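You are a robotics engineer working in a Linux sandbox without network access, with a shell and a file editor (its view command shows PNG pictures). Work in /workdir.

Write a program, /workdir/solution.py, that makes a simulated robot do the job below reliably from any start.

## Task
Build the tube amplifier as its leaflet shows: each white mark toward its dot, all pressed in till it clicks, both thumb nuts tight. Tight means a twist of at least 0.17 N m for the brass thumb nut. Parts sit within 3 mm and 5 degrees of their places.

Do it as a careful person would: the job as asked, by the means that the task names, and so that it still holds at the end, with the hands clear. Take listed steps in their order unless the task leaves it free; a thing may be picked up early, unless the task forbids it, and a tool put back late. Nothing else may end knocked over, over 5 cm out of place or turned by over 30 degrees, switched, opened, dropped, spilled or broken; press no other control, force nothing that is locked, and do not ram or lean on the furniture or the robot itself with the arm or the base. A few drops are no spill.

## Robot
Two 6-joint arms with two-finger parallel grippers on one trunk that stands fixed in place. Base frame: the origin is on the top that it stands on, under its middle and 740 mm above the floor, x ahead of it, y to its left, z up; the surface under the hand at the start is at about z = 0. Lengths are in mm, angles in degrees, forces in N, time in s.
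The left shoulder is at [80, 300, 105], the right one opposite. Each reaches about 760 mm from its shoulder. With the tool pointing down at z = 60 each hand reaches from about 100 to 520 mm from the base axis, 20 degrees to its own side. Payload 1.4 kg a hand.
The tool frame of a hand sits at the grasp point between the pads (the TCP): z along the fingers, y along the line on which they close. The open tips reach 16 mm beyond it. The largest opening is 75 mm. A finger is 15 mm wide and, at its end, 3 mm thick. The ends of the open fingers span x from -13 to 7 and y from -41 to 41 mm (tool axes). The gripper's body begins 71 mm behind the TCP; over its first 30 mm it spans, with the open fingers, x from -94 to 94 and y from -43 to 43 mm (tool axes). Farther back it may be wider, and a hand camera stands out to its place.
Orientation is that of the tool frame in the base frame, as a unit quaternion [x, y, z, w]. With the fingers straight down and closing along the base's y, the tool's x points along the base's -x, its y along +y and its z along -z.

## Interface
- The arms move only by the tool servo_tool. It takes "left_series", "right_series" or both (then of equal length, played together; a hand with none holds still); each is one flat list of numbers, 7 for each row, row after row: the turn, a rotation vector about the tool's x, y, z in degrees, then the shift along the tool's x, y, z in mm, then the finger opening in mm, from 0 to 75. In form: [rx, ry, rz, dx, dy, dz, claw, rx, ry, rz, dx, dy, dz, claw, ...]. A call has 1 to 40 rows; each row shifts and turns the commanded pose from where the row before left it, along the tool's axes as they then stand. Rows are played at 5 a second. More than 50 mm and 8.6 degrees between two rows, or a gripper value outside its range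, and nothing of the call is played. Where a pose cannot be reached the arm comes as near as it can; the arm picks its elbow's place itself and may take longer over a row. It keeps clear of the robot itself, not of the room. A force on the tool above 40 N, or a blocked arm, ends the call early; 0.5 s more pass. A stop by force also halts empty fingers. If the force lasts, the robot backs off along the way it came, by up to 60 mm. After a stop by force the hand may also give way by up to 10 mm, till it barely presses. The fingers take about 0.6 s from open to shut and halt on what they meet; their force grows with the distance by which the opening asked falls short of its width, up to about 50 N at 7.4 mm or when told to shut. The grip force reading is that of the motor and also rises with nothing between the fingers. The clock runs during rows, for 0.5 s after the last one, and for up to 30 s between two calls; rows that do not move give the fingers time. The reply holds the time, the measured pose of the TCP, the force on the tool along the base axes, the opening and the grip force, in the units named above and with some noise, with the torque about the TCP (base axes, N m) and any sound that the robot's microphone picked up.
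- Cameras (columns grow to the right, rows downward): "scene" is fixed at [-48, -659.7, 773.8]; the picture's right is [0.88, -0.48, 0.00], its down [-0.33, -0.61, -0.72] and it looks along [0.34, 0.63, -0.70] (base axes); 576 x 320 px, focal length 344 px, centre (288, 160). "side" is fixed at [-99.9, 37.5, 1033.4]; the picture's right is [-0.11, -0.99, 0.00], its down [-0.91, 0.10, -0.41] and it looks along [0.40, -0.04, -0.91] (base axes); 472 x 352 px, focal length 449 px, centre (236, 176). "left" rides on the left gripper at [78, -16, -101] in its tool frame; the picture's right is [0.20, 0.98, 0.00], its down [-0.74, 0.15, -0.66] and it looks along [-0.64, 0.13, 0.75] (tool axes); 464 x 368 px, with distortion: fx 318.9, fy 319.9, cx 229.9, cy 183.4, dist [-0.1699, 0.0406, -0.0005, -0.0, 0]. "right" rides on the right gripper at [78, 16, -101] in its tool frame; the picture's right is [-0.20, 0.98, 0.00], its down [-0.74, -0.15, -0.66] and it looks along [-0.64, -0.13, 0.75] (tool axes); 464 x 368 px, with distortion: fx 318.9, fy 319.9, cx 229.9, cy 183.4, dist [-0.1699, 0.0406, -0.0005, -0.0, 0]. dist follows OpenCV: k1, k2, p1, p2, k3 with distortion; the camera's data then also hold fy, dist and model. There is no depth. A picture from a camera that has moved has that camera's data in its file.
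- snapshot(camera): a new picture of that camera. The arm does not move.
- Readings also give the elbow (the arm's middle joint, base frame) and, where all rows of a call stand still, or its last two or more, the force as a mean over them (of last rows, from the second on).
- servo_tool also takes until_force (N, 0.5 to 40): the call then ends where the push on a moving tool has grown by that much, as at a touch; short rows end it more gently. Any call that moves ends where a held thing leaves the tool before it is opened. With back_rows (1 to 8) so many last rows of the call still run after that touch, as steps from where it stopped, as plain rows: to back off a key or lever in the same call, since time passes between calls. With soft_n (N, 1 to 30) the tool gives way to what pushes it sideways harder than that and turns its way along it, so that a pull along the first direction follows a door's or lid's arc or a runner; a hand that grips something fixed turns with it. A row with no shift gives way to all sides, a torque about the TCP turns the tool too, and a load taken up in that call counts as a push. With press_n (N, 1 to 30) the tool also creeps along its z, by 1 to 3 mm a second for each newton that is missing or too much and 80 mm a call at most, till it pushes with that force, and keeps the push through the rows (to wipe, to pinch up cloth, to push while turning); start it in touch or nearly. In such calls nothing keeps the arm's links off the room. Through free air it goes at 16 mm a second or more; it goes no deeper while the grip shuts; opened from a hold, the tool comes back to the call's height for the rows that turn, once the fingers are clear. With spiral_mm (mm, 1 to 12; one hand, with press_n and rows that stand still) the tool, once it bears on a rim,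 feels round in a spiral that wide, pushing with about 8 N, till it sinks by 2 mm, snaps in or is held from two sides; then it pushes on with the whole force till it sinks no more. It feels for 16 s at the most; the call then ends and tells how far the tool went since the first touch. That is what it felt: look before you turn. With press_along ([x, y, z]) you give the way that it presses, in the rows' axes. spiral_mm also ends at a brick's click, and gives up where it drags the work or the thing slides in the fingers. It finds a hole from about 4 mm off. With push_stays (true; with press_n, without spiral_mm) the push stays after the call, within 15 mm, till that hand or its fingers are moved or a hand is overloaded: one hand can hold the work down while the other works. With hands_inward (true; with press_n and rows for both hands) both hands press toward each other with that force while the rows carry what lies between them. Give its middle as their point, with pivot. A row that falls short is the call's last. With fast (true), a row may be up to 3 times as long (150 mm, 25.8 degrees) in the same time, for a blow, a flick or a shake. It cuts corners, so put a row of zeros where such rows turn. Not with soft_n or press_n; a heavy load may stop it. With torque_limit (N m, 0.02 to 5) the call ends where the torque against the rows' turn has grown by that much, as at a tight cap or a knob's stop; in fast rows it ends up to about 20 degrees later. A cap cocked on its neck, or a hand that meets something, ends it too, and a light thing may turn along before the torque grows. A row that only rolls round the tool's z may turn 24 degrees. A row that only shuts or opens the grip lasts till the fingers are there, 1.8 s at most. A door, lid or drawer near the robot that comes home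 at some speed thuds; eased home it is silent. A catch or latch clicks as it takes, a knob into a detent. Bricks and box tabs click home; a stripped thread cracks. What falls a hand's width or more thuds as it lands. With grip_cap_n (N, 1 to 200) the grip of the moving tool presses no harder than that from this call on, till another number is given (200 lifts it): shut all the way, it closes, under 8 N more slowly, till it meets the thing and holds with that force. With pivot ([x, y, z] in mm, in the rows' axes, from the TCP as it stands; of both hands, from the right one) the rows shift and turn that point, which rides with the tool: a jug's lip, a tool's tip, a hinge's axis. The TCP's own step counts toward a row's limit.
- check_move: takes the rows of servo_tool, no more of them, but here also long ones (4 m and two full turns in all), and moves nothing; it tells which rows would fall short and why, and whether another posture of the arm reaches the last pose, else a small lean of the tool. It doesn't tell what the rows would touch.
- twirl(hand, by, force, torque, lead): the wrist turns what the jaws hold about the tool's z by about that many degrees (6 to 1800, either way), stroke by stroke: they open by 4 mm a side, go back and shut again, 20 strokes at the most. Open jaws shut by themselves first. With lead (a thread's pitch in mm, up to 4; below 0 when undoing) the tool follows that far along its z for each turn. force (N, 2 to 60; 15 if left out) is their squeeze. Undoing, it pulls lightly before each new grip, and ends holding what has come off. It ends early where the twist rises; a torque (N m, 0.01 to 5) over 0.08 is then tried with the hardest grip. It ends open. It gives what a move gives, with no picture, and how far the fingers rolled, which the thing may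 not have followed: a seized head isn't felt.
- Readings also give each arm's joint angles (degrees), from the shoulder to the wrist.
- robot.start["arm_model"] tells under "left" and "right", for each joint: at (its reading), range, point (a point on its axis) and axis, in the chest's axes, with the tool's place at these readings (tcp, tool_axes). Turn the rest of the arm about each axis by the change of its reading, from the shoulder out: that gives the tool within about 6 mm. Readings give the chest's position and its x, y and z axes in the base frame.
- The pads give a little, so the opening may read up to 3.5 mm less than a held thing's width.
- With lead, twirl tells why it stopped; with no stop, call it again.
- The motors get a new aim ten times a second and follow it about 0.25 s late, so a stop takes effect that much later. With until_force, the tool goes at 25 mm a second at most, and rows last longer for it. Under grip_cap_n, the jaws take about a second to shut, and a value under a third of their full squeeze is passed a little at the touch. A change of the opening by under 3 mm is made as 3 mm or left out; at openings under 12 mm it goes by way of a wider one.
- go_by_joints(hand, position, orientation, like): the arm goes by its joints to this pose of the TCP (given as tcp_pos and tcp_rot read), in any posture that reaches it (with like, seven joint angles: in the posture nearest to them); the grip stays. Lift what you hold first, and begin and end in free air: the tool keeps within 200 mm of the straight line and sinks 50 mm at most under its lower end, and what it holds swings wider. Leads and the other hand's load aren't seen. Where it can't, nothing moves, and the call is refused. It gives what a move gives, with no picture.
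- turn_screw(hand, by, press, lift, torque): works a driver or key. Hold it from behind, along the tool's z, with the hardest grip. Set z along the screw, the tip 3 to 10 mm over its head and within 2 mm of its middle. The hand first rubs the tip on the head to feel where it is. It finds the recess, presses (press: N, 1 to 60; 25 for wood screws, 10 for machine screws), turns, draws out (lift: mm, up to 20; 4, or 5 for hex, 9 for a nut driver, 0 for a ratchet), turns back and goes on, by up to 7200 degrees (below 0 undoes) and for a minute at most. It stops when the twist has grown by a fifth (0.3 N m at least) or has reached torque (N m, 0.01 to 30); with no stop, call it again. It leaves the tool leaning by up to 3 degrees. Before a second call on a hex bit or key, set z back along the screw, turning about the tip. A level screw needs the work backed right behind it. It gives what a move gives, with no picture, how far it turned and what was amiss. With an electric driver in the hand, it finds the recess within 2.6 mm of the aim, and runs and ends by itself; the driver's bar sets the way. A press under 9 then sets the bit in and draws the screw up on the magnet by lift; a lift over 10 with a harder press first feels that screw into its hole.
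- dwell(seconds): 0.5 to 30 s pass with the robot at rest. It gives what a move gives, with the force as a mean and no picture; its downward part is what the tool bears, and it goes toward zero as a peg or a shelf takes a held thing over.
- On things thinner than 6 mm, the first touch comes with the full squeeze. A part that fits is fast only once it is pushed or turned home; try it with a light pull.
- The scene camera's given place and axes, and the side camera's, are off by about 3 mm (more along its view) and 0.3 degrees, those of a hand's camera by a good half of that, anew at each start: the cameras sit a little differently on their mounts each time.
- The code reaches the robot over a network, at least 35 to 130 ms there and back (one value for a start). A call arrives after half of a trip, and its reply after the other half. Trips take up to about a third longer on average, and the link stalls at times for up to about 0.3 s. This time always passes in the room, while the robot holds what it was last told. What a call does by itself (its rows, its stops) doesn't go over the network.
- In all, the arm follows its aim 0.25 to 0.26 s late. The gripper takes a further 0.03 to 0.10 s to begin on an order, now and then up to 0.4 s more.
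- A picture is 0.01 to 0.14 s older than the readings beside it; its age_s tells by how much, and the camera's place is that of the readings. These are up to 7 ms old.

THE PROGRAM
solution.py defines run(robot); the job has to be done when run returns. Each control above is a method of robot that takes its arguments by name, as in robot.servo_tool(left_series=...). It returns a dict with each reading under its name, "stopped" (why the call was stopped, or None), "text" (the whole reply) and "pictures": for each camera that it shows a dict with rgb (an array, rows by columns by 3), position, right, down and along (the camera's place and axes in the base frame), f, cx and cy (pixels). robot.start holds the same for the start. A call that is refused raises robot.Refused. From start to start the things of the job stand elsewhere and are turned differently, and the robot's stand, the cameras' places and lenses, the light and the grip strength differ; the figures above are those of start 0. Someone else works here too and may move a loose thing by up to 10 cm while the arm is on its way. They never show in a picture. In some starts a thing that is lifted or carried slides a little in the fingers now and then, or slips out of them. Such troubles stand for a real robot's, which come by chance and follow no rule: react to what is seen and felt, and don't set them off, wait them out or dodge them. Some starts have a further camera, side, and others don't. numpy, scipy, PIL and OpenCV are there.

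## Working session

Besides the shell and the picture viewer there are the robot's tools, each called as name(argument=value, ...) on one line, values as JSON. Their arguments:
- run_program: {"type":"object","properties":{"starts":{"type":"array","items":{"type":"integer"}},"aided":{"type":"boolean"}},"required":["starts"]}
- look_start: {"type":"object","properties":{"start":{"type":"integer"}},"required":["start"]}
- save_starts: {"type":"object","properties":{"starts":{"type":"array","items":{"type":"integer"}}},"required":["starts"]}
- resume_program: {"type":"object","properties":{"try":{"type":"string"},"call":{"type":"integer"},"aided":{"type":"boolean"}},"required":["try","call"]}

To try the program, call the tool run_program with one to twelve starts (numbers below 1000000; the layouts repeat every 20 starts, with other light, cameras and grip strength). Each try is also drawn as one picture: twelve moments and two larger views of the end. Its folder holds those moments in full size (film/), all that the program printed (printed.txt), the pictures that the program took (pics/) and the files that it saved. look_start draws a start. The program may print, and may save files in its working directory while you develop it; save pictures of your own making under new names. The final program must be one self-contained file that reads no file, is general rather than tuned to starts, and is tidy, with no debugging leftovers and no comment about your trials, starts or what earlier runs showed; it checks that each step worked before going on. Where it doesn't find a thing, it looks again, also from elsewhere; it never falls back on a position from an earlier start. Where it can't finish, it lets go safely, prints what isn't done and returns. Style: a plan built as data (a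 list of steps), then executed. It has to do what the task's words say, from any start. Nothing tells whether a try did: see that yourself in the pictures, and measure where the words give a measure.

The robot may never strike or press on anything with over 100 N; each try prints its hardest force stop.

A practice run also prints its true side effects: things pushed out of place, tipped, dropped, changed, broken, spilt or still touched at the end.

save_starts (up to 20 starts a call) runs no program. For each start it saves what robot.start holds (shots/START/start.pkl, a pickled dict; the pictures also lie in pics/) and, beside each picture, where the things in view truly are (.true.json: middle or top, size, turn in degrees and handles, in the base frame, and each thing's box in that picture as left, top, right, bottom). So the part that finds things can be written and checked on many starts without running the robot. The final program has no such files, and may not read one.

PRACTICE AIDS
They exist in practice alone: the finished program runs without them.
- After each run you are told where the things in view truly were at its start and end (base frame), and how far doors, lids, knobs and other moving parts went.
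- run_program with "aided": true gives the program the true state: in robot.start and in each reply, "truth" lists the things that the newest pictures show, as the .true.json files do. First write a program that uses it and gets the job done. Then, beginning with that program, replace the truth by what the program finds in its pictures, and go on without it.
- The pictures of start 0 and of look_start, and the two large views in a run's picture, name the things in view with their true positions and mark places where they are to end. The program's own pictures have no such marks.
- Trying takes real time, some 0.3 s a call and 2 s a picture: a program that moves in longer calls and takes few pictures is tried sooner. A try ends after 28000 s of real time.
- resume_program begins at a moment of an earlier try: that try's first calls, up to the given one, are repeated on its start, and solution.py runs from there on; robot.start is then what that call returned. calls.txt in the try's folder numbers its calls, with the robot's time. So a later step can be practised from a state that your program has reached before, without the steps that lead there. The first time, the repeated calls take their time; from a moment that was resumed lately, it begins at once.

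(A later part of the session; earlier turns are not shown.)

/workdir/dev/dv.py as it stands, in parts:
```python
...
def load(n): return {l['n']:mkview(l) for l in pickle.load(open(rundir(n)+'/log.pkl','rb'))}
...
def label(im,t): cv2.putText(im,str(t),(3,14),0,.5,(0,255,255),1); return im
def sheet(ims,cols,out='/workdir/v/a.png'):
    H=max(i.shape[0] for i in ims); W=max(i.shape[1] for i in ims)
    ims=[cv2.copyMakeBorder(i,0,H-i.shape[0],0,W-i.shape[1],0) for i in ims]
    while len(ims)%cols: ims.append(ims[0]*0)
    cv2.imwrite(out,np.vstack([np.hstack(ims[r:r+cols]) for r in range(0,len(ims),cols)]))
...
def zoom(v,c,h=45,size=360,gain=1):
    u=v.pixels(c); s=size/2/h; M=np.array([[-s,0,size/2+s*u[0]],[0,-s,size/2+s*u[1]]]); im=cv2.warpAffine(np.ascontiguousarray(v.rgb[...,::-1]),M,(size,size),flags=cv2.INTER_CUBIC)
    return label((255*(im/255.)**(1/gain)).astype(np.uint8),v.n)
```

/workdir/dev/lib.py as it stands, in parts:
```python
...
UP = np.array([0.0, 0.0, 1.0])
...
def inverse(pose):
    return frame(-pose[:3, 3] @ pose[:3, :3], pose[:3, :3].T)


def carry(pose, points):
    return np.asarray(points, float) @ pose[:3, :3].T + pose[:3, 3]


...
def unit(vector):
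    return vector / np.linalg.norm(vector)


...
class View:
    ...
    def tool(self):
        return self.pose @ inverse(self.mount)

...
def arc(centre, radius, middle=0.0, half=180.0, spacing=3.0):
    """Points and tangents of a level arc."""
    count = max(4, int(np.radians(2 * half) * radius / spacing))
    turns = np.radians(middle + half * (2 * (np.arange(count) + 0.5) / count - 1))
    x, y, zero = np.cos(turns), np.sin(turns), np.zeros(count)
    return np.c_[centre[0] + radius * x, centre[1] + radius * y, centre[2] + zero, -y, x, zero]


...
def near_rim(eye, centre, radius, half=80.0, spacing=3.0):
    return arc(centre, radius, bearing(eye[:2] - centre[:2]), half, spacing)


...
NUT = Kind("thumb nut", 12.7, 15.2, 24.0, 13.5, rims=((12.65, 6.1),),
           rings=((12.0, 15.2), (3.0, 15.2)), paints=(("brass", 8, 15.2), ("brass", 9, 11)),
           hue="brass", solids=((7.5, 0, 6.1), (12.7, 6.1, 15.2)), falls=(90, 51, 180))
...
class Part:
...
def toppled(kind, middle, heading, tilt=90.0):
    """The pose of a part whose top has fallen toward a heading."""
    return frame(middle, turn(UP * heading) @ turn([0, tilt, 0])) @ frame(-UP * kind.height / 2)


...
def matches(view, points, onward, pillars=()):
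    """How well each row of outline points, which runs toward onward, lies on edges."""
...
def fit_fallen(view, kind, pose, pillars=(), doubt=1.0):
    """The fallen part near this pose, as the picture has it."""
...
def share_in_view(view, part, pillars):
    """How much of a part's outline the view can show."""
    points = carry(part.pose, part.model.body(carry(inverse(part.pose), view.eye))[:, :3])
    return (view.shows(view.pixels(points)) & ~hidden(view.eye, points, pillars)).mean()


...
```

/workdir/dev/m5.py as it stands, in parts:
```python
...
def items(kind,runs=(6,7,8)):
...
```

run_program(starts=[5000,5001,5002,5003,5105])

```text
start 5000: the program ran to its end; ended at 775 s after 354 calls; force stops 0; side effects: none; picture: runs/050_start5000/film.png
truly, at the start (base frame, mm): amplifier chassis middle [355.0, -30.0, 97.0], turned -90.0 degrees; guard bar middle [203.0, -30.0, 24.0], turned -90.0 degrees; output transformer middle [420.0, 348.0, 47.0], turned -73.0 degrees; can capacitor middle [420.0, 273.0, 49.0], turned -87.0 degrees; red-based power tube middle [420.0, 198.0, 58.0], turned -101.0 degrees; control knob middle [265.0, 348.0, 20.0], turned -115.0 degrees; output transformer middle [420.0, -333.0, 47.0], turned -68.0 degrees; can capacitor middle [420.0, -408.0, 49.0], turned -82.0 degrees; red-based power tube middle [420.0, -258.0, 58.0], turned -96.0 degrees; control knob middle [265.0, -408.0, 20.0], turned -110.0 degrees; black-based rectifier tube middle [345.0, -258.0, 64.0], turned -63.0 degrees; small tube middle [345.0, 198.0, 37.0], turned -77.0 degrees; tube shield middle [265.0, 273.0, 36.0], turned -91.0 degrees; small tube middle [345.0, 273.0, 37.0], turned -105.0 degrees; tube shield middle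 [265.0, -333.0, 36.0], turned -119.0 degrees; small tube middle [345.0, -333.0, 37.0], turned -72.0 degrees
truly, at the end (base frame, mm): amplifier chassis middle [355.0, -30.0, 97.0], turned -90.0 degrees; guard bar middle [357.0, -29.0, 177.0], turned -90.0 degrees; output transformer middle [420.0, 348.0, 47.0], turned -73.0 degrees; can capacitor middle [420.0, 273.0, 49.0], turned -87.0 degrees; red-based power tube middle [420.0, 198.0, 58.0], turned -101.0 degrees; control knob middle [265.0, 348.0, 20.0], turned -115.0 degrees; output transformer middle [420.0, -333.0, 47.0], turned -68.0 degrees; can capacitor middle [420.0, -408.0, 49.0], turned -82.0 degrees; red-based power tube middle [420.0, -258.0, 58.0], turned -96.0 degrees; control knob middle [265.0, -408.0, 20.0], turned -110.0 degrees; black-based rectifier tube middle [345.0, -258.0, 64.0], turned -63.0 degrees; small tube middle [345.0, 198.0, 37.0], turned -77.0 degrees; tube shield middle [265.0, 273.0, 36.0], turned -91.0 degrees; small tube middle [345.0, 273.0, 37.0], turned -105.0 degrees; tube shield middle [265.0, -333.0, 36.0], turned -119.0 degrees; small tube middle [345.0, -333.0, 37.0], turned -72.0 degrees
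fetch 6: the fallen thumb nut is not where it was

start 5001: the program ran to its end; ended at 651 s after 234 calls; force stops 0; side effects: none; picture: runs/050_start5001/film.png
truly, at the start (base frame, mm): amplifier chassis middle [355.0, -30.0, 97.0], turned -90.0 degrees; guard bar middle [203.0, -30.0, 24.0], turned -90.0 degrees; output transformer middle [420.0, 348.0, 47.0], turned -73.0 degrees; can capacitor middle [420.0, 273.0, 49.0], turned -87.0 degrees; red-based power tube middle [420.0, 198.0, 58.0], turned -101.0 degrees; control knob middle [265.0, 348.0, 20.0], turned -115.0 degrees; output transformer middle [420.0, -333.0, 47.0], turned -68.0 degrees; can capacitor middle [420.0, -408.0, 49.0], turned -82.0 degrees; red-based power tube middle [420.0, -258.0, 58.0], turned -96.0 degrees; control knob middle [265.0, -408.0, 20.0], turned -110.0 degrees; black-based rectifier tube middle [345.0, -258.0, 64.0], turned -63.0 degrees; small tube middle [345.0, 198.0, 37.0], turned -77.0 degrees; tube shield middle [265.0, 273.0, 36.0], turned -91.0 degrees; small tube middle [345.0, 273.0, 37.0], turned -105.0 degrees; tube shield middle [265.0, -333.0, 36.0], turned -119.0 degrees; small tube middle [345.0, -333.0, 37.0], turned -72.0 degrees
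truly, at the end (base frame, mm): amplifier chassis middle [355.0, -30.0, 97.0], turned -90.0 degrees; guard bar middle [357.0, -30.0, 177.0], turned -90.0 degrees; output transformer middle [420.0, 348.0, 47.0], turned -73.0 degrees; can capacitor middle [420.0, 273.0, 49.0], turned -87.0 degrees; red-based power tube middle [420.0, 198.0, 58.0], turned -101.0 degrees; control knob middle [265.0, 348.0, 20.0], turned -115.0 degrees; output transformer middle [420.0, -333.0, 47.0], turned -68.0 degrees; can capacitor middle [420.0, -408.0, 49.0], turned -82.0 degrees; red-based power tube middle [420.0, -258.0, 58.0], turned -96.0 degrees; control knob middle [265.0, -408.0, 20.0], turned -110.0 degrees; black-based rectifier tube middle [345.0, -258.0, 64.0], turned -63.0 degrees; small tube middle [345.0, 198.0, 37.0], turned -77.0 degrees; tube shield middle [265.0, 273.0, 36.0], turned -91.0 degrees; small tube middle [345.0, 273.0, 37.0], turned -105.0 degrees; tube shield middle [265.0, -333.0, 36.0], turned -119.0 degrees; small tube middle [345.0, -333.0, 37.0], turned -72.0 degrees
fetch 5: there is no way to hold the thumb nut
fetch 5: there is no way to hold the thumb nut
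fetch 5: there is no way to hold the thumb nut
fetch 5: there is no way to hold the thumb nut
fetch 6: there is no way to hold the thumb nut
fetch 6: there is no way to hold the thumb nut
fetch 6: there is no way to hold the thumb nut
fetch 6: there is no way to hold the thumb nut

start 5002: the program ran to its end; ended at 541 s after 301 calls; force stops 0; side effects: none; picture: runs/050_start5002/film.png
truly, at the start (base frame, mm): amplifier chassis middle [357.0, -28.0, 97.0], turned -91.0 degrees; guard bar middle [205.0, -25.0, 24.0], turned -91.0 degrees; output transformer middle [427.0, 349.0, 47.0], turned -74.0 degrees; can capacitor middle [426.0, 274.0, 49.0], turned -88.0 degrees; red-based power tube middle [425.0, 199.0, 58.0], turned -102.0 degrees; control knob middle [272.0, 352.0, 20.0], turned -116.0 degrees; output transformer middle [417.0, -332.0, 47.0], turned -69.0 degrees; can capacitor middle [416.0, -407.0, 49.0], turned -83.0 degrees; red-based power tube middle [418.0, -257.0, 58.0], turned -97.0 degrees; control knob middle [261.0, -404.0, 20.0], turned -111.0 degrees; black-based rectifier tube middle [343.0, -255.0, 64.0], turned -64.0 degrees; small tube middle [350.0, 201.0, 37.0], turned -78.0 degrees; tube shield middle [271.0, 277.0, 36.0], turned -92.0 degrees; small tube middle [351.0, 276.0, 37.0], turned -106.0 degrees; tube shield middle [262.0, -329.0, 36.0], turned -120.0 degrees; small tube middle [342.0, -330.0, 37.0], turned -73.0 degrees
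truly, at the end (base frame, mm): amplifier chassis middle [357.0, -28.0, 97.0], turned -91.0 degrees; guard bar middle [359.0, -27.0, 177.0], turned -91.0 degrees; output transformer middle [427.0, 349.0, 47.0], turned -74.0 degrees; can capacitor middle [426.0, 274.0, 49.0], turned -88.0 degrees; red-based power tube middle [425.0, 199.0, 58.0], turned -102.0 degrees; control knob middle [272.0, 352.0, 20.0], turned -116.0 degrees; output transformer middle [417.0, -332.0, 47.0], turned -69.0 degrees; can capacitor middle [416.0, -407.0, 49.0], turned -83.0 degrees; red-based power tube middle [418.0, -257.0, 58.0], turned -97.0 degrees; control knob middle [261.0, -404.0, 20.0], turned -111.0 degrees; black-based rectifier tube middle [343.0, -255.0, 64.0], turned -64.0 degrees; small tube middle [350.0, 201.0, 37.0], turned -78.0 degrees; tube shield middle [271.0, 277.0, 36.0], turned -92.0 degrees; small tube middle [351.0, 276.0, 37.0], turned -106.0 degrees; tube shield middle [262.0, -329.0, 36.0], turned -120.0 degrees; small tube middle [342.0, -330.0, 37.0], turned -73.0 degrees
fetch 2: right hand out of reach, approached as far as the arm can: row 2 (row 2: the arm would meet the robot's body; short by 7.0 mm and 0.0 degrees)
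fetch 5: the thumb nut is not where it was
fetch 5: the thumb nut is not where it was
fetch 5: the thumb nut is not where it was
fetch 5: the thumb nut is not where it was

start 5003: the program ran to its end; ended at 647 s after 313 calls; force stops 0; side effects: none; picture: runs/050_start5003/film.png
truly, at the start (base frame, mm): amplifier chassis middle [349.0, -38.0, 97.0], turned -89.0 degrees; guard bar middle [197.0, -39.0, 24.0], turned -89.0 degrees; output transformer middle [410.0, 341.0, 47.0], turned -72.0 degrees; can capacitor middle [411.0, 266.0, 49.0], turned -86.0 degrees; red-based power tube middle [412.0, 191.0, 58.0], turned -100.0 degrees; control knob middle [256.0, 339.0, 20.0], turned -114.0 degrees; output transformer middle [417.0, -340.0, 47.0], turned -67.0 degrees; can capacitor middle [418.0, -415.0, 49.0], turned -81.0 degrees; red-based power tube middle [416.0, -265.0, 58.0], turned -95.0 degrees; control knob middle [263.0, -417.0, 20.0], turned -109.0 degrees; black-based rectifier tube middle [341.0, -266.0, 64.0], turned -62.0 degrees; small tube middle [337.0, 190.0, 37.0], turned -76.0 degrees; tube shield middle [256.0, 264.0, 36.0], turned -90.0 degrees; small tube middle [336.0, 265.0, 37.0], turned -104.0 degrees; tube shield middle [262.0, -342.0, 36.0], turned -118.0 degrees; small tube middle [342.0, -341.0, 37.0], turned -71.0 degrees
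truly, at the end (base frame, mm): amplifier chassis middle [349.0, -38.0, 97.0], turned -89.0 degrees; guard bar middle [352.0, -37.0, 177.0], turned -89.0 degrees; output transformer middle [410.0, 341.0, 47.0], turned -72.0 degrees; can capacitor middle [411.0, 266.0, 49.0], turned -86.0 degrees; red-based power tube middle [412.0, 191.0, 58.0], turned -100.0 degrees; output transformer middle [417.0, -340.0, 47.0], turned -67.0 degrees; can capacitor middle [418.0, -415.0, 49.0], turned -81.0 degrees; red-based power tube middle [416.0, -265.0, 58.0], turned -95.0 degrees; control knob middle [263.0, -417.0, 20.0], turned -109.0 degrees; black-based rectifier tube middle [341.0, -266.0, 64.0], turned -62.0 degrees; small tube middle [337.0, 190.0, 37.0], turned -76.0 degrees; tube shield middle [256.0, 264.0, 36.0], turned -90.0 degrees; small tube middle [336.0, 265.0, 37.0], turned -104.0 degrees; tube shield middle [262.0, -342.0, 36.0], turned -118.0 degrees; small tube middle [342.0, -341.0, 37.0], turned -71.0 degrees; tube shield middle [257.0, 189.0, 36.0], turned -85.0 degrees
fetch 5: stopped in row 1 (right hand): the held thing left the tool; the commanded pose is now the measured one
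fetch 5: stopped in row 5 (right hand): the held thing left the tool; the commanded pose is now the measured one
fetch 5: left hand out of reach, approached as far as the arm can: row 21 (row 21: the arm would meet the robot's body; short by 20.0 mm and 3.0 degrees)
fetch 5: left hand out of reach, approached as far as the arm can: row 1 (row 1: the arm would meet the robot's body; short by 14.0 mm and 5.0 degrees)

start 5105: the program ran to its end; ended at 1023 s after 364 calls; force stops 0; side effects: none; picture: runs/050_start5105/film.png
truly, at the start (base frame, mm): amplifier chassis middle [359.0, -33.0, 97.0], turned -91.0 degrees; guard bar middle [207.0, -30.0, 24.0], turned -91.0 degrees; output transformer middle [434.0, 343.0, 47.0], turned -74.0 degrees; can capacitor middle [432.0, 268.0, 49.0], turned -88.0 degrees; red-based power tube middle [430.0, 193.0, 58.0], turned -102.0 degrees; control knob middle [279.0, 347.0, 20.0], turned -116.0 degrees; output transformer middle [417.0, -338.0, 47.0], turned -69.0 degrees; can capacitor middle [415.0, -413.0, 49.0], turned -83.0 degrees; red-based power tube middle [418.0, -263.0, 58.0], turned -97.0 degrees; control knob middle [260.0, -409.0, 20.0], turned -111.0 degrees; black-based rectifier tube middle [343.0, -261.0, 64.0], turned -64.0 degrees; small tube middle [355.0, 195.0, 37.0], turned -78.0 degrees; tube shield middle [277.0, 272.0, 36.0], turned -92.0 degrees; small tube middle [357.0, 270.0, 37.0], turned -106.0 degrees; tube shield middle [262.0, -334.0, 36.0], turned -120.0 degrees; small tube middle [342.0, -336.0, 37.0], turned -73.0 degrees
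truly, at the end (base frame, mm): amplifier chassis middle [359.0, -33.0, 97.0], turned -91.0 degrees; guard bar middle [207.0, -30.0, 24.0], turned -91.0 degrees; output transformer middle [434.0, 343.0, 47.0], turned -74.0 degrees; can capacitor middle [432.0, 268.0, 49.0], turned -88.0 degrees; red-based power tube middle [430.0, 193.0, 58.0], turned -102.0 degrees; control knob middle [58.0, 78.0, 13.0], turned 0.0 degrees; output transformer middle [417.0, -338.0, 47.0], turned -69.0 degrees; can capacitor middle [415.0, -413.0, 49.0], turned -83.0 degrees; red-based power tube middle [418.0, -263.0, 58.0], turned -97.0 degrees; control knob middle [249.0, 120.0, 23.0], turned -82.0 degrees; black-based rectifier tube middle [343.0, -261.0, 64.0], turned -64.0 degrees; small tube middle [355.0, 195.0, 37.0], turned -78.0 degrees; tube shield middle [277.0, 272.0, 36.0], turned -92.0 degrees; small tube middle [357.0, 270.0, 37.0], turned -106.0 degrees; tube shield middle [262.0, -334.0, 36.0], turned -120.0 degrees; small tube middle [342.0, -336.0, 37.0], turned -73.0 degrees
fetch 2: there is no way to hold the fallen knob
fetch 2: there is no way to hold the fallen knob
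fetch 2: there is no way to hold the fallen knob
fetch 2: there is no way to hold the fallen knob
fetch 5: there is no way to hold the fallen knob
fetch 5: the fallen knob is not where it was
fetch 5: there is no way to hold the fallen knob
fetch 5: there is no way to hold the fallen knob
```

```bash
cd /workdir; for s in 5000 5001 5002 5003 5105; do echo "== $s"; grep "NOTE dr\|TROUBLE\|Error\|NOTE fallen\|RESULT\|NOTE gath\|thumb nut \(right\|left\)\|knob \(right\|left\)" runs/050_start$s/out.txt | sed 's/thumb nut/nut/g' | cut -c1-210; done
```

```text
== 5000
[144] nut right 27.9 yaw 0 -20 lean 28 [ 266.2 -258.2    9.3]
[154] RESULT held 154 1.0
[156] NOTE dropped [ 253.3 -258.4   41.6] 13
[162] NOTE gathered nut [ 254.3 -258.5   42.7] 0 [ 252.3 -259.     9.9]
[162] nut right 28.6 yaw -30 -20 lean 28 [ 252.3 -259.     9.9]
[172] RESULT held 172 0.97
[174] NOTE dropped [ 293.7 -176.5  182.6] 13
[180] NOTE gathered nut [ 293.6 -176.7  182.6] 0 [ 368.7 -234.    25.8]
[180] nut right 29.2 yaw -50 -20 lean 28 [ 202.8 -257.1    9.7]
[190] RESULT held 190 1.0
[192] NOTE dropped [ 214.2 -232.2   62.8] 14
[198] NOTE gathered nut [ 215.3 -231.8   63.2] 0 [ 213.8 -233.3   10. ]
[198] nut right 29.7 yaw 70 -20 lean 28 [ 213.8 -233.3   10. ]
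[208] RESULT held 208 0.93
[210] NOTE dropped [ 272.8 -188.5  169.4] 12
[216] NOTE gathered nut [ 272.9 -188.7  169.5] 0 [ 206.6 -158.1    9.6]
[216] nut right 30.6 yaw 80 -20 lean 28 [ 206.6 -158.1    9.6]
[226] RESULT held 226 1.0
[228] NOTE dropped [ 226.3 -161.3  101.6] 20
[234] NOTE gathered nut [ 226.3 -161.   101.8] 0 [ 200.8 -189.8    7.8]
[234] nut right 28.3 yaw 0 -20 lean 28 [ 200.8 -189.8    7.8]
[244] RESULT held 244 0.57
[246] NOTE dropped [ 288.2 -151.2  186.1] 15
[258] NOTE fallen nut 3 [([397.0, -140.0, 83.0], -78, 89, -0.03), ([397.0, -140.0, 83.0], -78, 89, 0.0), ([397.0, -140.0, 83.0], 102, 91, 0.0)]
[266] NOTE fallen nut 3 [([397.0, -140.0, 83.0], -78, 89, -0.18), ([397.0, -140.0, 83.0], -78, 89, 0.0), ([397.0, -140.0, 83.0], 102, 91, 0.0)]
[274] NOTE fallen nut 3 [([397.0, -140.0, 83.0], -78, 89, -0.18), ([397.0, -140.0, 83.0], -78, 89, 0.0), ([397.0, -140.0, 83.0], 102, 91, 0.0), ([380.0, -161.0, 81.0], 62, 92, 0.0)]
[274] NOTE gathered nut [ 287.7 -151.6  187.2] 1 [ 368.7 -234.    25.8]
[322] NOTE fallen nut 3 [([177.0, -85.0, 14.0], 21, 178, 1.31), ([176.0, -85.0, 13.0], 6, 177, 1.01), ([177.0, -85.0, 5.0], -10, 5, 1.02), ([176.0, -85.0, 13.0], 3, 177, 1.04)]
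[328] NOTE fallen nut 3 [([176.0, -85.0, 13.0], 3, 177, 1.04), ([176.0, -86.0, 14.0], -11, 177, 1.23), ([176.0, -86.0, 8.0], 163, 4, 1.26), ([176.0, -86.0, 14.0], -10, 177, 1.21)]
[328] TROUBLE fetch 6 the fallen nut is not where it was
[334] NOTE gathered nut [175.8 -85.2  21. ] 0 [172.3 -84.9   8.5]
[334] nut right 28.8 yaw 40 -20 lean 28 [172.3 -84.9   8.5]
[343] RESULT held 343 0.49
== 5001
[101] nut right 2.2 yaw -20 0 lean 14 [ 204.5 -259.3    9.1]
[120] nut left 26.8 yaw 0 20 lean 28 [206.8 -31.3   9. ]
[133] RESULT held 133 0.96
[135] NOTE dropped [207.5 -21.   67.8] 26
[141] NOTE gathered nut [206.3 -20.5  68. ] 0 [191.9 -25.    9.9]
[141] nut left 27.3 yaw -40 20 lean 28 [191.9 -25.    9.9]
[151] RESULT held 151 1.0
[153] NOTE dropped [194.8 -11.6  35.5] 20
[161] NOTE gathered nut [195.4 -12.2  37. ] 0 [192.1  -9.8   9.8]
[161] nut left 27.1 yaw 30 20 lean 28 [192.1  -9.8   9.8]
[171] RESULT held 171 1.0
[173] NOTE dropped [272.2  52.4 152.8] 12
[179] NOTE gathered nut [271.7  52.9 152.9] 0 [166.2   6.    7.8]
[179] nut left 28.3 yaw -60 20 lean 28 [166.2   6.    7.8]
[190] RESULT held 190 0.71
[190] NOTE drop the left hand finds no free way
[200] nut left 29.5 yaw -90 20 lean 28 [167.8   4.7   6.2]
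[210] RESULT held 210 0.51
[212] NOTE dropped [279.5  60.2 165.1] 0
[218] NOTE gathered nut [280.   60.4 165.5] 0 [273.5  59.8  59.6]
[218] TROUBLE fetch 5 there is no way to hold the nut
[220] TROUBLE fetch 5 there is no way to hold the nut
[222] TROUBLE fetch 5 there is no way to hold the nut
[224] TROUBLE fetch 5 there is no way to hold the nut
[226] RESULT failed 5
[226] TROUBLE fetch 6 there is no way to hold the nut
[228] TROUBLE fetch 6 there is no way to hold the nut
[230] TROUBLE fetch 6 there is no way to hold the nut
[232] TROUBLE fetch 6 there is no way to hold the nut
[234] RESULT failed 6
== 5002
[105] nut right 27.9 yaw -11 -21 lean 28 [ 263.  -255.5    9. ]
[116] RESULT held 116 1.0
[118] NOTE dropped [ 271.2 -211.8  119.2] 20
[124] NOTE gathered nut [ 271.4 -212.1  119.3] 0 [ 234.  -210.4    8. ]
[124] nut right 28.3 yaw -31 -21 lean 28 [ 203.2 -254.7    9.5]
[133] RESULT held 133 0.97
[135] NOTE dropped [ 227.1 -223.6   80. ] 1
[141] NOTE gathered nut [ 227.6 -223.5   80.1] 0 [ 193.8 -248.5    1.4]
[141] nut right 36.3 yaw -1 -31 lean 40 [ 234.  -210.4    8. ]
[146] TROUBLE fetch 2 right hand out of reach, approached as far as the arm can: row 2 (row 2: the arm would meet the robot's body; short by 7.0 mm and 0.0 degrees)
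[149] nut right 46.4 yaw -11 -31 lean 44 [ 233.7 -208.5    5.4]
[158] RESULT held 158 0.49
[160] NOTE dropped [ 183.1 -202.6   88.2] 2
[168] NOTE gathered nut [ 183.3 -201.9   89.4] 0 [ 178.  -202.5    7.8]
[168] nut right 4.0 yaw -31 -1 lean 14 [ 193.8 -248.5    1.4]
[189] nut right 27.9 yaw -1 -21 lean 28 [208.5 -26.2   9. ]
[199] RESULT held 199 0.7
[200] NOTE drop stopped in row 5 (right hand): the held thing left the tool; the commanded pose is now the measured one
[204] NOTE gathered nut [207.2 -30.5  56.2] 0 [205.8 -33.5   8.1]
[204] nut right 28.2 yaw 29 -21 lean 28 [205.8 -33.5   8.1]
[214] RESULT held 214 0.74
[216] NOTE dropped [219.9 -63.6  99.2] 26
[224] NOTE gathered nut [220.4 -63.2  99.5] 0 [218.4 -64.3   1.1]
[224] nut right 30.7 yaw -1 -21 lean 28 [218.4 -64.3   1.1]
[228] TROUBLE fetch 5 the nut is not where it was
[236] NOTE gathered nut [223.8 -64.5   0.3] 0 [219.5 -64.9   1.1]
[236] nut right 33.5 yaw -21 -31 lean 36 [219.5 -64.9   1.1]
[238] TROUBLE fetch 5 the nut is not where it was
[246] NOTE gathered nut [219.5 -64.9   1.1] 0 [219.7 -64.9   1.2]
[246] nut right 34.7 yaw 19 -31 lean 36 [219.7 -64.9   1.2]
[248] TROUBLE fetch 5 the nut is not where it was
[256] NOTE gathered nut [219.7 -64.9   1.2] 0 [219.7 -64.6   1. ]
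[256] nut right 38.2 yaw -31 -31 lean 44 [219.7 -64.6   1. ]
[258] TROUBLE fetch 5 the nut is not where it was
[260] RESULT failed 5
[260] NOTE gathered nut [219.7 -64.6   1. ] 0 [ 178.  -202.5    7.8]
[260] nut right 3.7 yaw -11 89 lean 10 [ 178.  -202.5    7.8]
[279] nut right 29.3 yaw 59 -21 lean 28 [208.5 -26.2   9. ]
[289] RESULT held 289 0.64
== 5003
[101] nut right 2.4 yaw -30 0 lean 14 [ 201.4 -267.4    9.9]
[122] nut left 26.5 yaw 0 20 lean 28 [201.9 -39.    9. ]
[133] RESULT held 133 1.0
[133] NOTE drop the left hand finds no free way
[145] nut left 27.4 yaw 30 20 lean 28 [205.4 -39.6  10.8]
[155] RESULT held 155 0.85
[157] NOTE dropped [235.6  -7.4 119. ] 16
[163] NOTE gathered nut [235.6  -7.1 119.9] 0 [234.5  -6.2   9.8]
[163] nut left 42.3 yaw 0 30 lean 44 [234.5  -6.2   9.8]
[173] RESULT held 173 0.9
[174] NOTE drop stopped in row 11 (left hand): the held thing left the tool; the commanded pose is now the measured one
[178] NOTE gathered nut [236.1  -4.9 119.9] 0 [230.1   0.2   9.7]
[178] nut left 39.2 yaw 0 30 lean 44 [230.1   0.2   9.7]
[190] RESULT held 190 0.96
[190] NOTE drop the left hand finds no free way
[202] nut left 47.1 yaw 0 30 lean 44 [230.5  -0.7  11.2]
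[212] RESULT held 212 0.93
[214] NOTE dropped [223.   -0.2  89.9] 15
[226] NOTE fallen nut 3 [([211.0, -9.0, 17.0], -155, 89, 0.47), ([210.0, -8.0, 18.0], -155, 89, 1.24), ([211.0, -10.0, 15.0], 15, 112, -0.21), ([210.0, -8.0, 18.0], -155, 89, 1.23)]
[226] NOTE gathered nut [223.3  -0.5  89.5] 0 [217.   -5.   18.2]
[232] NOTE fallen nut 3 [([210.0, -8.0, 18.0], -155, 89, 1.24), ([210.0, -8.0, 18.0], -155, 89, 1.28), ([209.0, -8.0, 16.0], 25, 92, 0.0), ([210.0, -8.0, 18.0], -155, 89, 1.22)]
[232] nut right 11.7 yaw 25 -60 lean -56 [217.1  -5.   21.7]
[243] TROUBLE fetch 5 stopped in row 1 (right hand): the held thing left the tool; the commanded pose is now the measured one
[258] NOTE fallen nut 3 [([189.0, 11.0, 18.0], -144, 89, 0.43), ([190.0, 12.0, 17.0], -144, 89, 1.17), ([189.0, 11.0, 18.0], 36, 91, 0.0), ([190.0, 12.0, 18.0], -143, 89, 1.15)]
[258] NOTE gathered nut [219.5  -7.5  42.6] 0 [196.6  16.7  17.3]
[264] NOTE fallen nut 3 [([190.0, 12.0, 17.0], -144, 89, 1.17), ([190.0, 13.0, 17.0], -143, 89, 1.21), ([190.0, 12.0, 17.0], 36, 91, 0.0), ([190.0, 13.0, 17.0], -143, 89, 1.26)]
[264] nut right 11.9 yaw 37 -60 lean -56 [196.5  17.4  21.7]
[276] TROUBLE fetch 5 stopped in row 5 (right hand): the held thing left the tool; the commanded pose is now the measured one
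[282] NOTE gathered nut [217.  -47.7  76.1] 0 [217.5 -31.7   9.8]
[282] nut left 35.0 yaw -30 30 lean 44 [217.5 -31.7   9.8]
[284] TROUBLE fetch 5 left hand out of reach, approached as far as the arm can: row 21 (row 21: the arm would meet the robot's body; short by 20.0 mm and 3.0 degrees)
[286] nut left 37.9 yaw -20 20 lean 36 [217.5 -31.7   9.8]
[287] TROUBLE fetch 5 left hand out of reach, approached as far as the arm can: row 1 (row 1: the arm would meet the robot's body; short by 14.0 mm and 5.0 degrees)
[289] RESULT failed 5
[289] nut left 38.7 yaw 0 20 lean 28 [217.5 -31.7   9.8]
[301] RESULT held 301 0.97
== 5105
[57] knob left 28.2 yaw -13 9 lean 26 [279.8 345.8   8.9]
[68] RESULT held 68 0.97
[70] NOTE dropped [247.6 207.4 139.5] 16
[76] NOTE gathered knob [247.9 207.8 139.6] 0 [249.7 204.1   9.7]
[76] knob left 37.8 yaw -13 -1 lean 26 [249.7 204.1   9.7]
[85] RESULT held 85 0.82
[87] NOTE dropped [177.5  98.5  93.2] 32
[97] NOTE gathered knob [178.4  97.8  93.6] 1 [354.8 194.    9.4]
[185] NOTE fallen knob 2 [([58.0, 73.0, 7.0], 86, 94, -0.09), ([52.0, 75.0, 10.0], 88, 97, 0.53), ([58.0, 73.0, 7.0], -94, 86, 0.0), ([52.0, 75.0, 10.0], 88, 97, 0.56)]
[189] NOTE fallen knob 2 [([52.0, 75.0, 10.0], 88, 97, 0.56), ([54.0, 74.0, 9.0], 89, 98, 0.44), ([53.0, 76.0, 9.0], -91, 80, 0.0), ([54.0, 74.0, 9.0], 90, 98, 0.46)]
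[189] TROUBLE fetch 2 there is no way to hold the fallen knob
[195] NOTE fallen knob 2 [([54.0, 74.0, 9.0], 90, 98, 0.56), ([52.0, 72.0, 10.0], 86, 93, 0.57), ([55.0, 74.0, 14.0], -85, 77, 0.17), ([52.0, 72.0, 10.0], 86, 93, 0.53)]
[195] TROUBLE fetch 2 there is no way to hold the fallen knob
[201] NOTE fallen knob 2 [([52.0, 72.0, 14.0], 86, 97, 0.56), ([53.0, 75.0, 10.0], 88, 96, 0.59), ([53.0, 76.0, 11.0], -91, 79, 0.2), ([53.0, 75.0, 10.0], 88, 96, 0.65)]
[201] TROUBLE fetch 2 there is no way to hold the fallen knob
[207] NOTE fallen knob 2 [([53.0, 75.0, 14.0], 88, 97, 0.56), ([52.0, 75.0, 11.0], 89, 98, 0.46), ([49.0, 77.0, 10.0], -89, 81, 0.08), ([55.0, 74.0, 10.0], 89, 99, 0.44)]
[207] TROUBLE fetch 2 there is no way to hold the fallen knob
[209] RESULT failed 2
[209] knob right 2.8 yaw 39 59 lean 10 [ 261.8 -410.5    8.6]
[231] knob left 56.9 yaw -71 -71 lean 42 [132.4  21.5   0. ]
[242] RESULT held 242 0.79
[244] NOTE dropped [185.3  74.8  60.9] 21
[250] NOTE gathered knob [185.6  74.9  61. ] 0 [132.7 159.3   8.2]
[250] knob left 2.5 yaw -25 -71 lean 10 [132.7 159.3   8.2]
[269] knob left 60.9 yaw -71 -71 lean 42 [132.4  21.5   0. ]
[281] RESULT held 281 0.59
[283] NOTE dropped [273.8  95.5 111.6] 33
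[295] NOTE fallen knob 3 [([251.0, 120.0, 17.0], -172, 92, 0.25), ([252.0, 119.0, 17.0], -172, 92, 0.66), ([251.0, 120.0, 17.0], 8, 88, 0.0), ([269.0, 120.0, 24.0], -77, 96, 0.0)]
[295] NOTE gathered knob [273.8  95.5 112.5] 0 [263.1 120.1  17.4]
[301] NOTE fallen knob 3 [([252.0, 119.0, 17.0], -172, 92, 0.66), ([252.0, 119.0, 17.0], -173, 93, 0.63), ([252.0, 119.0, 17.0], 8, 88, 0.0), ([252.0, 119.0, 17.0], -173, 93, 0.61)]
[328] NOTE fallen knob 3 [([252.0, 119.0, 17.0], -173, 93, 0.66), ([252.0, 119.0, 16.0], -174, 93, 0.6), ([252.0, 119.0, 17.0], 7, 87, 0.0), ([252.0, 119.0, 17.0], -174, 93, 0.63)]
[328] TROUBLE fetch 5 there is no way to hold the fallen knob
[336] NOTE fallen knob 3 [([252.0, 119.0, 17.0], -174, 93, 0.66), ([252.0, 119.0, 17.0], -172, 91, 0.44), ([252.0, 119.0, 17.0], 6, 87, 0.0), ([251.0, 119.0, 16.0], -172, 101, 0.36)]
[336] TROUBLE fetch 5 the fallen knob is not where it was
[348] NOTE fallen knob 3 [([252.0, 120.0, 18.0], -172, 92, 0.25), ([251.0, 118.0, 18.0], -174, 93, 0.56), ([252.0, 120.0, 18.0], 8, 88, 0.0), ([251.0, 118.0, 18.0], -173, 92, 0.47)]
[348] NOTE gathered knob [262.7 119.7  17.2] 0 [262.3 119.5  18.1]
[354] NOTE fallen knob 3 [([251.0, 118.0, 18.0], -174, 93, 0.56), ([252.0, 119.0, 16.0], -173, 93, 0.62), ([251.0, 118.0, 18.0], 6, 87, 0.0), ([251.0, 119.0, 20.0], -172, 93, 0.5)]
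[354] TROUBLE fetch 5 there is no way to hold the fallen knob
[362] NOTE fallen knob 3 [([252.0, 119.0, 16.0], -173, 93, 0.56), ([252.0, 119.0, 15.0], -173, 92, 0.58), ([252.0, 119.0, 16.0], 7, 87, 0.0), ([252.0, 121.0, 12.0], -172, 102, 0.21)]
[362] TROUBLE fetch 5 there is no way to hold the fallen knob
[364] RESULT failed 5
```

```bash
cd /workdir; ./p <<'E'
ims=[]
for st,ns in ((5000,(244,343)),(5001,(190,210)),(5002,(158,199,214,289)),(5105,(281,))):
    V=load((50,st))
    for n in ns:
        v=V[n]; ims.append(label(zoom(v,carry(v.tool@v.notes['hold'],UP*8),60,230,1.2),'        %d'%st))
for st,ns,c in ((5000,(318,324),(176,-85,14)),(5002,(222,228),(219,-64,14)),(5001,(216,),(273,60,68)),(5003,(228,),(210,-8,20)),(5105,(291,299),(252,119,20))):
    V=load((50,st))
    for n in ns:
        n=min((m for m in V if m>=n)); ims.append(label(zoom(V[n],np.array(c,float),55,230,1.2),'        %d'%st))
sheet(ims,6)
E
```

```text
(no output)
```

View /workdir/v/a.png

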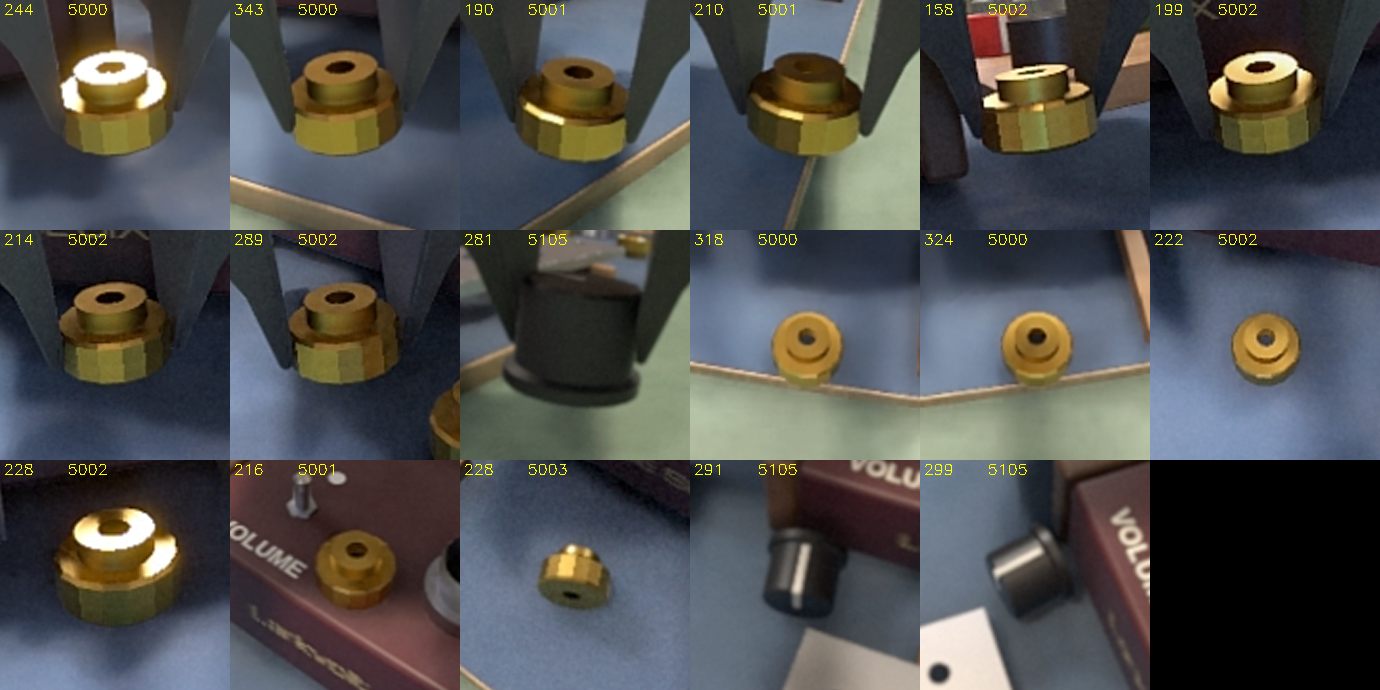

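```bash
cd /workdir; cat > dev/t_neck.py <<'E'
from dv import *
# (start, first view, last view, middle xy, overturned?)
CASES=[(5000,229,238,(200.8,-189.8),1),(5000,316,338,(176,-85),1),(5001,174,183,(166,6),1),(5001,213,226,(273.5,60),1),(5002,119,124,(234,-210),1),(5002,136,153,(234,-210),1),(5002,217,258,(219,-64),1),(5002,161,168,(178,-202),1),(5002,136,172,(194,-248),1),
(5000,157,166,(252.3,-259),0),(5000,175,184,(202.8,-257),0),(5000,193,202,(213.8,-233),0),(5000,211,220,(206.6,-158),0),(5001,136,145,(192,-25),0),(5001,154,165,(192,-10),0),(5003,158,167,(234.5,-6),0),(5003,175,183,(230,0),0),(5003,277,295,(217.5,-31.7),0),(5002,30,109,(263,-255.5),0),(5001,30,105,(204.5,-259),0),(5003,30,105,(201.4,-267.4),0)]
_V={}
def cases():
    for st,a,b,xy,over in CASES:
        V=_V.get(st) or _V.setdefault(st,load((50,st)))
        z=(60.2 if xy[0]>270 and abs(xy[1])<100 else 9)+7.6
        for n,v in V.items():
            if a<=n<=b and not v.notes['held']:
                p=Part(NUT,toppled(NUT,(*xy,z),0,180*over))
                if np.linalg.norm(v.eye-p.middle)<340 and share_in_view(v,Part(NUT.fallen,p.pose),())>.7: yield st,v,np.array([*xy,z]),over
E
./p <<'E'
from t_neck import *
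def neck(v,pose):
    e=carry(inverse(pose),v.eye); s=np.vstack([arc(np.zeros(3),7.5,spacing=2),near_rim(e,UP*6.1,7.5,70,2)])
    return [matches(v,*(carry(pose,t[None,:,:3]+k*t[:,3:]) for k in (0,.5)))[0] for t in (s[:23],s[23:])]
for st,v,m,over in cases():
    u=fit_fallen(v,NUT,toppled(NUT,m,0,0),(),.7); d=fit_fallen(v,NUT,toppled(NUT,m,0,180),(),.7)
    e=v.eye-m
    print(over,st,v.n,'d%3.0f el%2.0f'%(np.linalg.norm(e),np.degrees(np.arcsin(unit(e)[2]))),'up %.2f over %.2f diff %5.2f'%(u.merit,d.merit,d.merit-u.merit),'neck %.2f %.2f'%tuple(neck(v,d.pose)))
E
```

```text
1 5000 232 d241 el64 up 0.71 over 0.74 diff  0.02 neck 0.84 1.00
1 5000 234 d245 el58 up 0.50 over 0.80 diff  0.30 neck 1.00 1.00
1 5000 236 d174 el31 up 0.61 over 0.71 diff  0.10 neck 0.99 0.80
1 5000 238 d148 el35 up 0.53 over 0.63 diff  0.10 neck 0.91 0.57
1 5000 318 d248 el65 up 0.50 over 0.78 diff  0.28 neck 0.88 1.00
1 5000 320 d246 el65 up 0.85 over 0.81 diff -0.04 neck 0.91 0.72
1 5000 322 d247 el65 up 0.30 over 0.81 diff  0.51 neck 0.87 1.00
1 5000 324 d247 el65 up 0.48 over 0.91 diff  0.44 neck 0.87 1.00
1 5000 326 d247 el64 up 0.90 over 0.81 diff -0.09 neck 0.94 1.00
1 5000 328 d246 el64 up 0.62 over 0.84 diff  0.22 neck 0.88 1.00
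1 5000 330 d246 el64 up 0.62 over 0.82 diff  0.21 neck 0.87 1.00
1 5000 332 d230 el66 up 0.60 over 0.75 diff  0.15 neck 0.74 0.89
1 5000 334 d245 el63 up 0.51 over 0.84 diff  0.33 neck 0.96 1.00
1 5000 336 d179 el31 up 0.21 over 0.85 diff  0.64 neck 0.76 0.57
1 5000 338 d150 el34 up 0.54 over 0.76 diff  0.22 neck 0.94 0.81
1 5001 179 d250 el70 up 0.72 over 0.74 diff  0.02 neck 0.83 1.00
1 5001 181 d177 el31 up 0.62 over 0.82 diff  0.20 neck 0.79 0.78
1 5001 183 d148 el34 up 0.75 over 0.75 diff -0.00 neck 0.88 0.82
1 5001 216 d213 el51 up 0.85 over 0.46 diff -0.39 neck 0.79 0.89
1 5001 218 d236 el51 up 0.78 over 0.82 diff  0.04 neck 0.88 0.75
1 5001 220 d236 el50 up 0.81 over 0.82 diff  0.02 neck 0.90 0.94
1 5001 222 d237 el50 up 0.74 over 0.78 diff  0.04 neck 0.94 0.81
1 5001 224 d237 el50 up 0.67 over 0.84 diff  0.16 neck 0.89 1.00
1 5001 226 d237 el50 up 0.68 over 0.80 diff  0.12 neck 0.91 1.00
1 5002 122 d247 el73 up 0.68 over 0.72 diff  0.04 neck 0.92 1.00
1 5002 124 d264 el56 up 0.78 over 0.82 diff  0.04 neck 1.00 1.00
1 5002 139 d264 el56 up 0.88 over 0.82 diff -0.05 neck 0.92 0.81
1 5002 141 d250 el56 up 0.45 over 0.81 diff  0.36 neck 1.00 0.80
1 5002 143 d148 el27 up 0.23 over 0.66 diff  0.44 neck 1.00 0.82
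1 5002 145 d147 el24 up 0.26 over 0.75 diff  0.49 neck 1.00 0.98
1 5002 148 d144 el22 up 0.20 over 0.75 diff  0.54 neck 1.00 0.82
1 5002 151 d172 el18 up 0.27 over 0.41 diff  0.14 neck 1.00 1.00
1 5002 153 d141 el20 up 0.15 over 0.75 diff  0.60 neck 1.00 0.93
1 5002 222 d257 el66 up 0.61 over 0.87 diff  0.26 neck 1.00 1.00
1 5002 224 d278 el58 up 0.50 over 0.87 diff  0.37 neck 1.00 1.00
1 5002 226 d173 el29 up 0.36 over 0.73 diff  0.37 neck 1.00 0.92
1 5002 228 d139 el33 up 0.33 over 0.71 diff  0.39 neck 1.00 0.77
1 5002 230 d139 el33 up 0.37 over 0.66 diff  0.30 neck 1.00 0.81
1 5002 234 d257 el66 up 0.75 over 0.80 diff  0.05 neck 0.97 1.00
1 5002 236 d277 el58 up 0.55 over 0.75 diff  0.20 neck 1.00 1.00
1 5002 238 d173 el24 up 0.19 over 0.56 diff  0.36 neck 1.00 0.89
1 5002 240 d173 el24 up 0.26 over 0.50 diff  0.23 neck 1.00 0.89
1 5002 244 d259 el65 up 0.76 over 0.84 diff  0.07 neck 1.00 1.00
1 5002 246 d279 el58 up 0.58 over 0.77 diff  0.19 neck 1.00 0.98
1 5002 248 d172 el23 up 0.42 over 0.89 diff  0.47 neck 1.00 1.00
1 5002 250 d172 el23 up 0.35 over 0.90 diff  0.55 neck 1.00 1.00
1 5002 254 d260 el65 up 0.53 over 0.78 diff  0.25 neck 0.96 1.00
1 5002 256 d279 el58 up 0.47 over 0.76 diff  0.29 neck 1.00 1.00
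1 5002 258 d156 el20 up 0.24 over 0.50 diff  0.26 neck 0.87 0.94
1 5002 166 d255 el58 up 0.68 over 0.73 diff  0.05 neck 0.84 1.00
1 5002 168 d250 el56 up 0.81 over 0.76 diff -0.05 neck 0.87 0.78
1 5002 139 d240 el65 up 0.49 over 0.73 diff  0.24 neck 0.70 1.00
1 5002 141 d242 el60 up 0.41 over 0.84 diff  0.43 neck 0.90 1.00
1 5002 143 d127 el32 up 0.35 over 0.68 diff  0.33 neck 1.00 0.69
1 5002 145 d125 el29 up 0.16 over 0.66 diff  0.50 neck 1.00 0.78
1 5002 148 d122 el27 up 0.15 over 0.67 diff  0.53 neck 1.00 0.72
1 5002 151 d154 el20 up 0.18 over 0.80 diff  0.61 neck 1.00 0.89
1 5002 153 d127 el22 up 0.17 over 0.71 diff  0.55 neck 1.00 0.76
1 5002 166 d268 el54 up 0.30 over 0.77 diff  0.47 neck 0.93 0.81
1 5002 168 d265 el51 up 0.31 over 0.79 diff  0.48 neck 0.96 1.00
1 5002 170 d154 el48 up 0.28 over 0.78 diff  0.49 neck 0.92 1.00
1 5002 172 d151 el46 up 0.27 over 0.83 diff  0.56 neck 0.95 1.00
0 5000 160 d255 el58 up 0.92 over 0.28 diff -0.64 neck 0.16 0.89
0 5000 162 d247 el57 up 0.90 over 0.67 diff -0.23 neck 0.71 0.02
0 5000 164 d178 el32 up 0.87 over 0.17 diff -0.70 neck 0.80 0.28
0 5000 166 d149 el35 up 0.71 over -0.11 diff -0.83 neck 0.44 0.14
0 5000 180 d279 el52 up 0.97 over 0.80 diff -0.17 neck 0.66 0.03
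0 5000 182 d176 el32 up 0.85 over -0.03 diff -0.88 neck 0.49 0.25
0 5000 184 d149 el36 up 0.84 over 0.01 diff -0.82 neck 0.37 0.04
0 5000 196 d226 el66 up 0.89 over 0.65 diff -0.24 neck 0.48 0.00
0 5000 198 d256 el49 up 0.61 over 0.48 diff -0.12 neck 0.61 0.00
0 5000 200 d177 el32 up 0.84 over 0.01 diff -0.84 neck 0.55 0.03
0 5000 202 d147 el36 up 0.79 over -0.07 diff -0.86 neck 0.59 0.02
0 5000 214 d238 el67 up 0.87 over 0.51 diff -0.36 neck 0.41 0.01
0 5000 216 d243 el64 up 0.82 over 0.57 diff -0.26 neck 0.58 0.00
0 5000 218 d177 el32 up 0.94 over 0.04 diff -0.90 neck 0.62 0.24
0 5000 220 d148 el35 up 0.79 over 0.05 diff -0.74 neck 0.75 0.09
0 5001 139 d250 el68 up 0.90 over 0.65 diff -0.26 neck 0.59 0.00
0 5001 141 d272 el59 up 0.90 over 0.65 diff -0.26 neck 0.62 0.07
0 5001 143 d175 el32 up 0.88 over 0.20 diff -0.68 neck 0.70 0.36
0 5001 145 d150 el36 up 0.82 over -0.04 diff -0.86 neck 0.54 0.18
0 5001 159 d256 el66 up 0.95 over 0.68 diff -0.27 neck 0.63 0.00
0 5001 161 d249 el62 up 0.95 over 0.64 diff -0.31 neck 0.59 0.05
0 5001 163 d178 el32 up 0.92 over 0.01 diff -0.90 neck 0.56 0.37
0 5001 165 d149 el35 up 0.90 over -0.05 diff -0.96 neck 0.53 0.30
0 5003 161 d256 el66 up 0.85 over 0.63 diff -0.22 neck 0.58 0.00
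0 5003 163 d279 el57 up 0.88 over 0.67 diff -0.21 neck 0.72 0.14
0 5003 165 d172 el21 up 0.82 over -0.05 diff -0.87 neck 0.63 0.20
0 5003 167 d140 el24 up 0.77 over -0.00 diff -0.78 neck 0.74 0.32
0 5003 176 d257 el66 up 0.92 over 0.67 diff -0.25 neck 0.58 0.03
0 5003 178 d276 el58 up 0.92 over 0.65 diff -0.27 neck 0.72 0.38
0 5003 180 d173 el21 up 0.73 over 0.03 diff -0.70 neck 0.75 0.14
0 5003 182 d140 el23 up 0.36 over -0.10 diff -0.46 neck 0.57 0.19
0 5003 280 d262 el64 up 0.93 over 0.66 diff -0.27 neck 0.65 0.00
0 5003 282 d277 el58 up 0.85 over 0.62 diff -0.23 neck 0.61 0.03
0 5003 286 d182 el27 up 0.82 over 0.04 diff -0.78 neck 0.70 0.12
0 5003 289 d182 el27 up 0.85 over 0.02 diff -0.82 neck 0.73 0.25
0 5003 291 d177 el32 up 0.90 over -0.05 diff -0.95 neck 0.84 0.34
0 5003 293 d147 el36 up 0.79 over 0.09 diff -0.70 neck 0.62 0.18
0 5002 49 d305 el48 up 0.93 over 0.77 diff -0.16 neck 0.68 0.04
0 5002 53 d271 el66 up 0.92 over 0.66 diff -0.26 neck 0.53 0.07
0 5002 55 d288 el56 up 0.86 over 0.67 diff -0.19 neck 0.77 0.22
0 5002 108 d166 el35 up 0.79 over 0.15 diff -0.64 neck 0.59 0.37
0 5001 55 d259 el68 up 0.86 over 0.66 diff -0.20 neck 0.58 0.01
0 5001 57 d334 el46 up 0.87 over 0.75 diff -0.12 neck 0.70 0.51
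0 5001 104 d168 el46 up 0.82 over 0.62 diff -0.20 neck 0.55 0.00
0 5003 55 d260 el67 up 0.90 over 0.62 diff -0.28 neck 0.58 0.01
0 5003 57 d336 el46 up 0.73 over 0.70 diff -0.02 neck 0.69 0.56
0 5003 104 d171 el46 up 0.85 over 0.66 diff -0.19 neck 0.59 0.02
```

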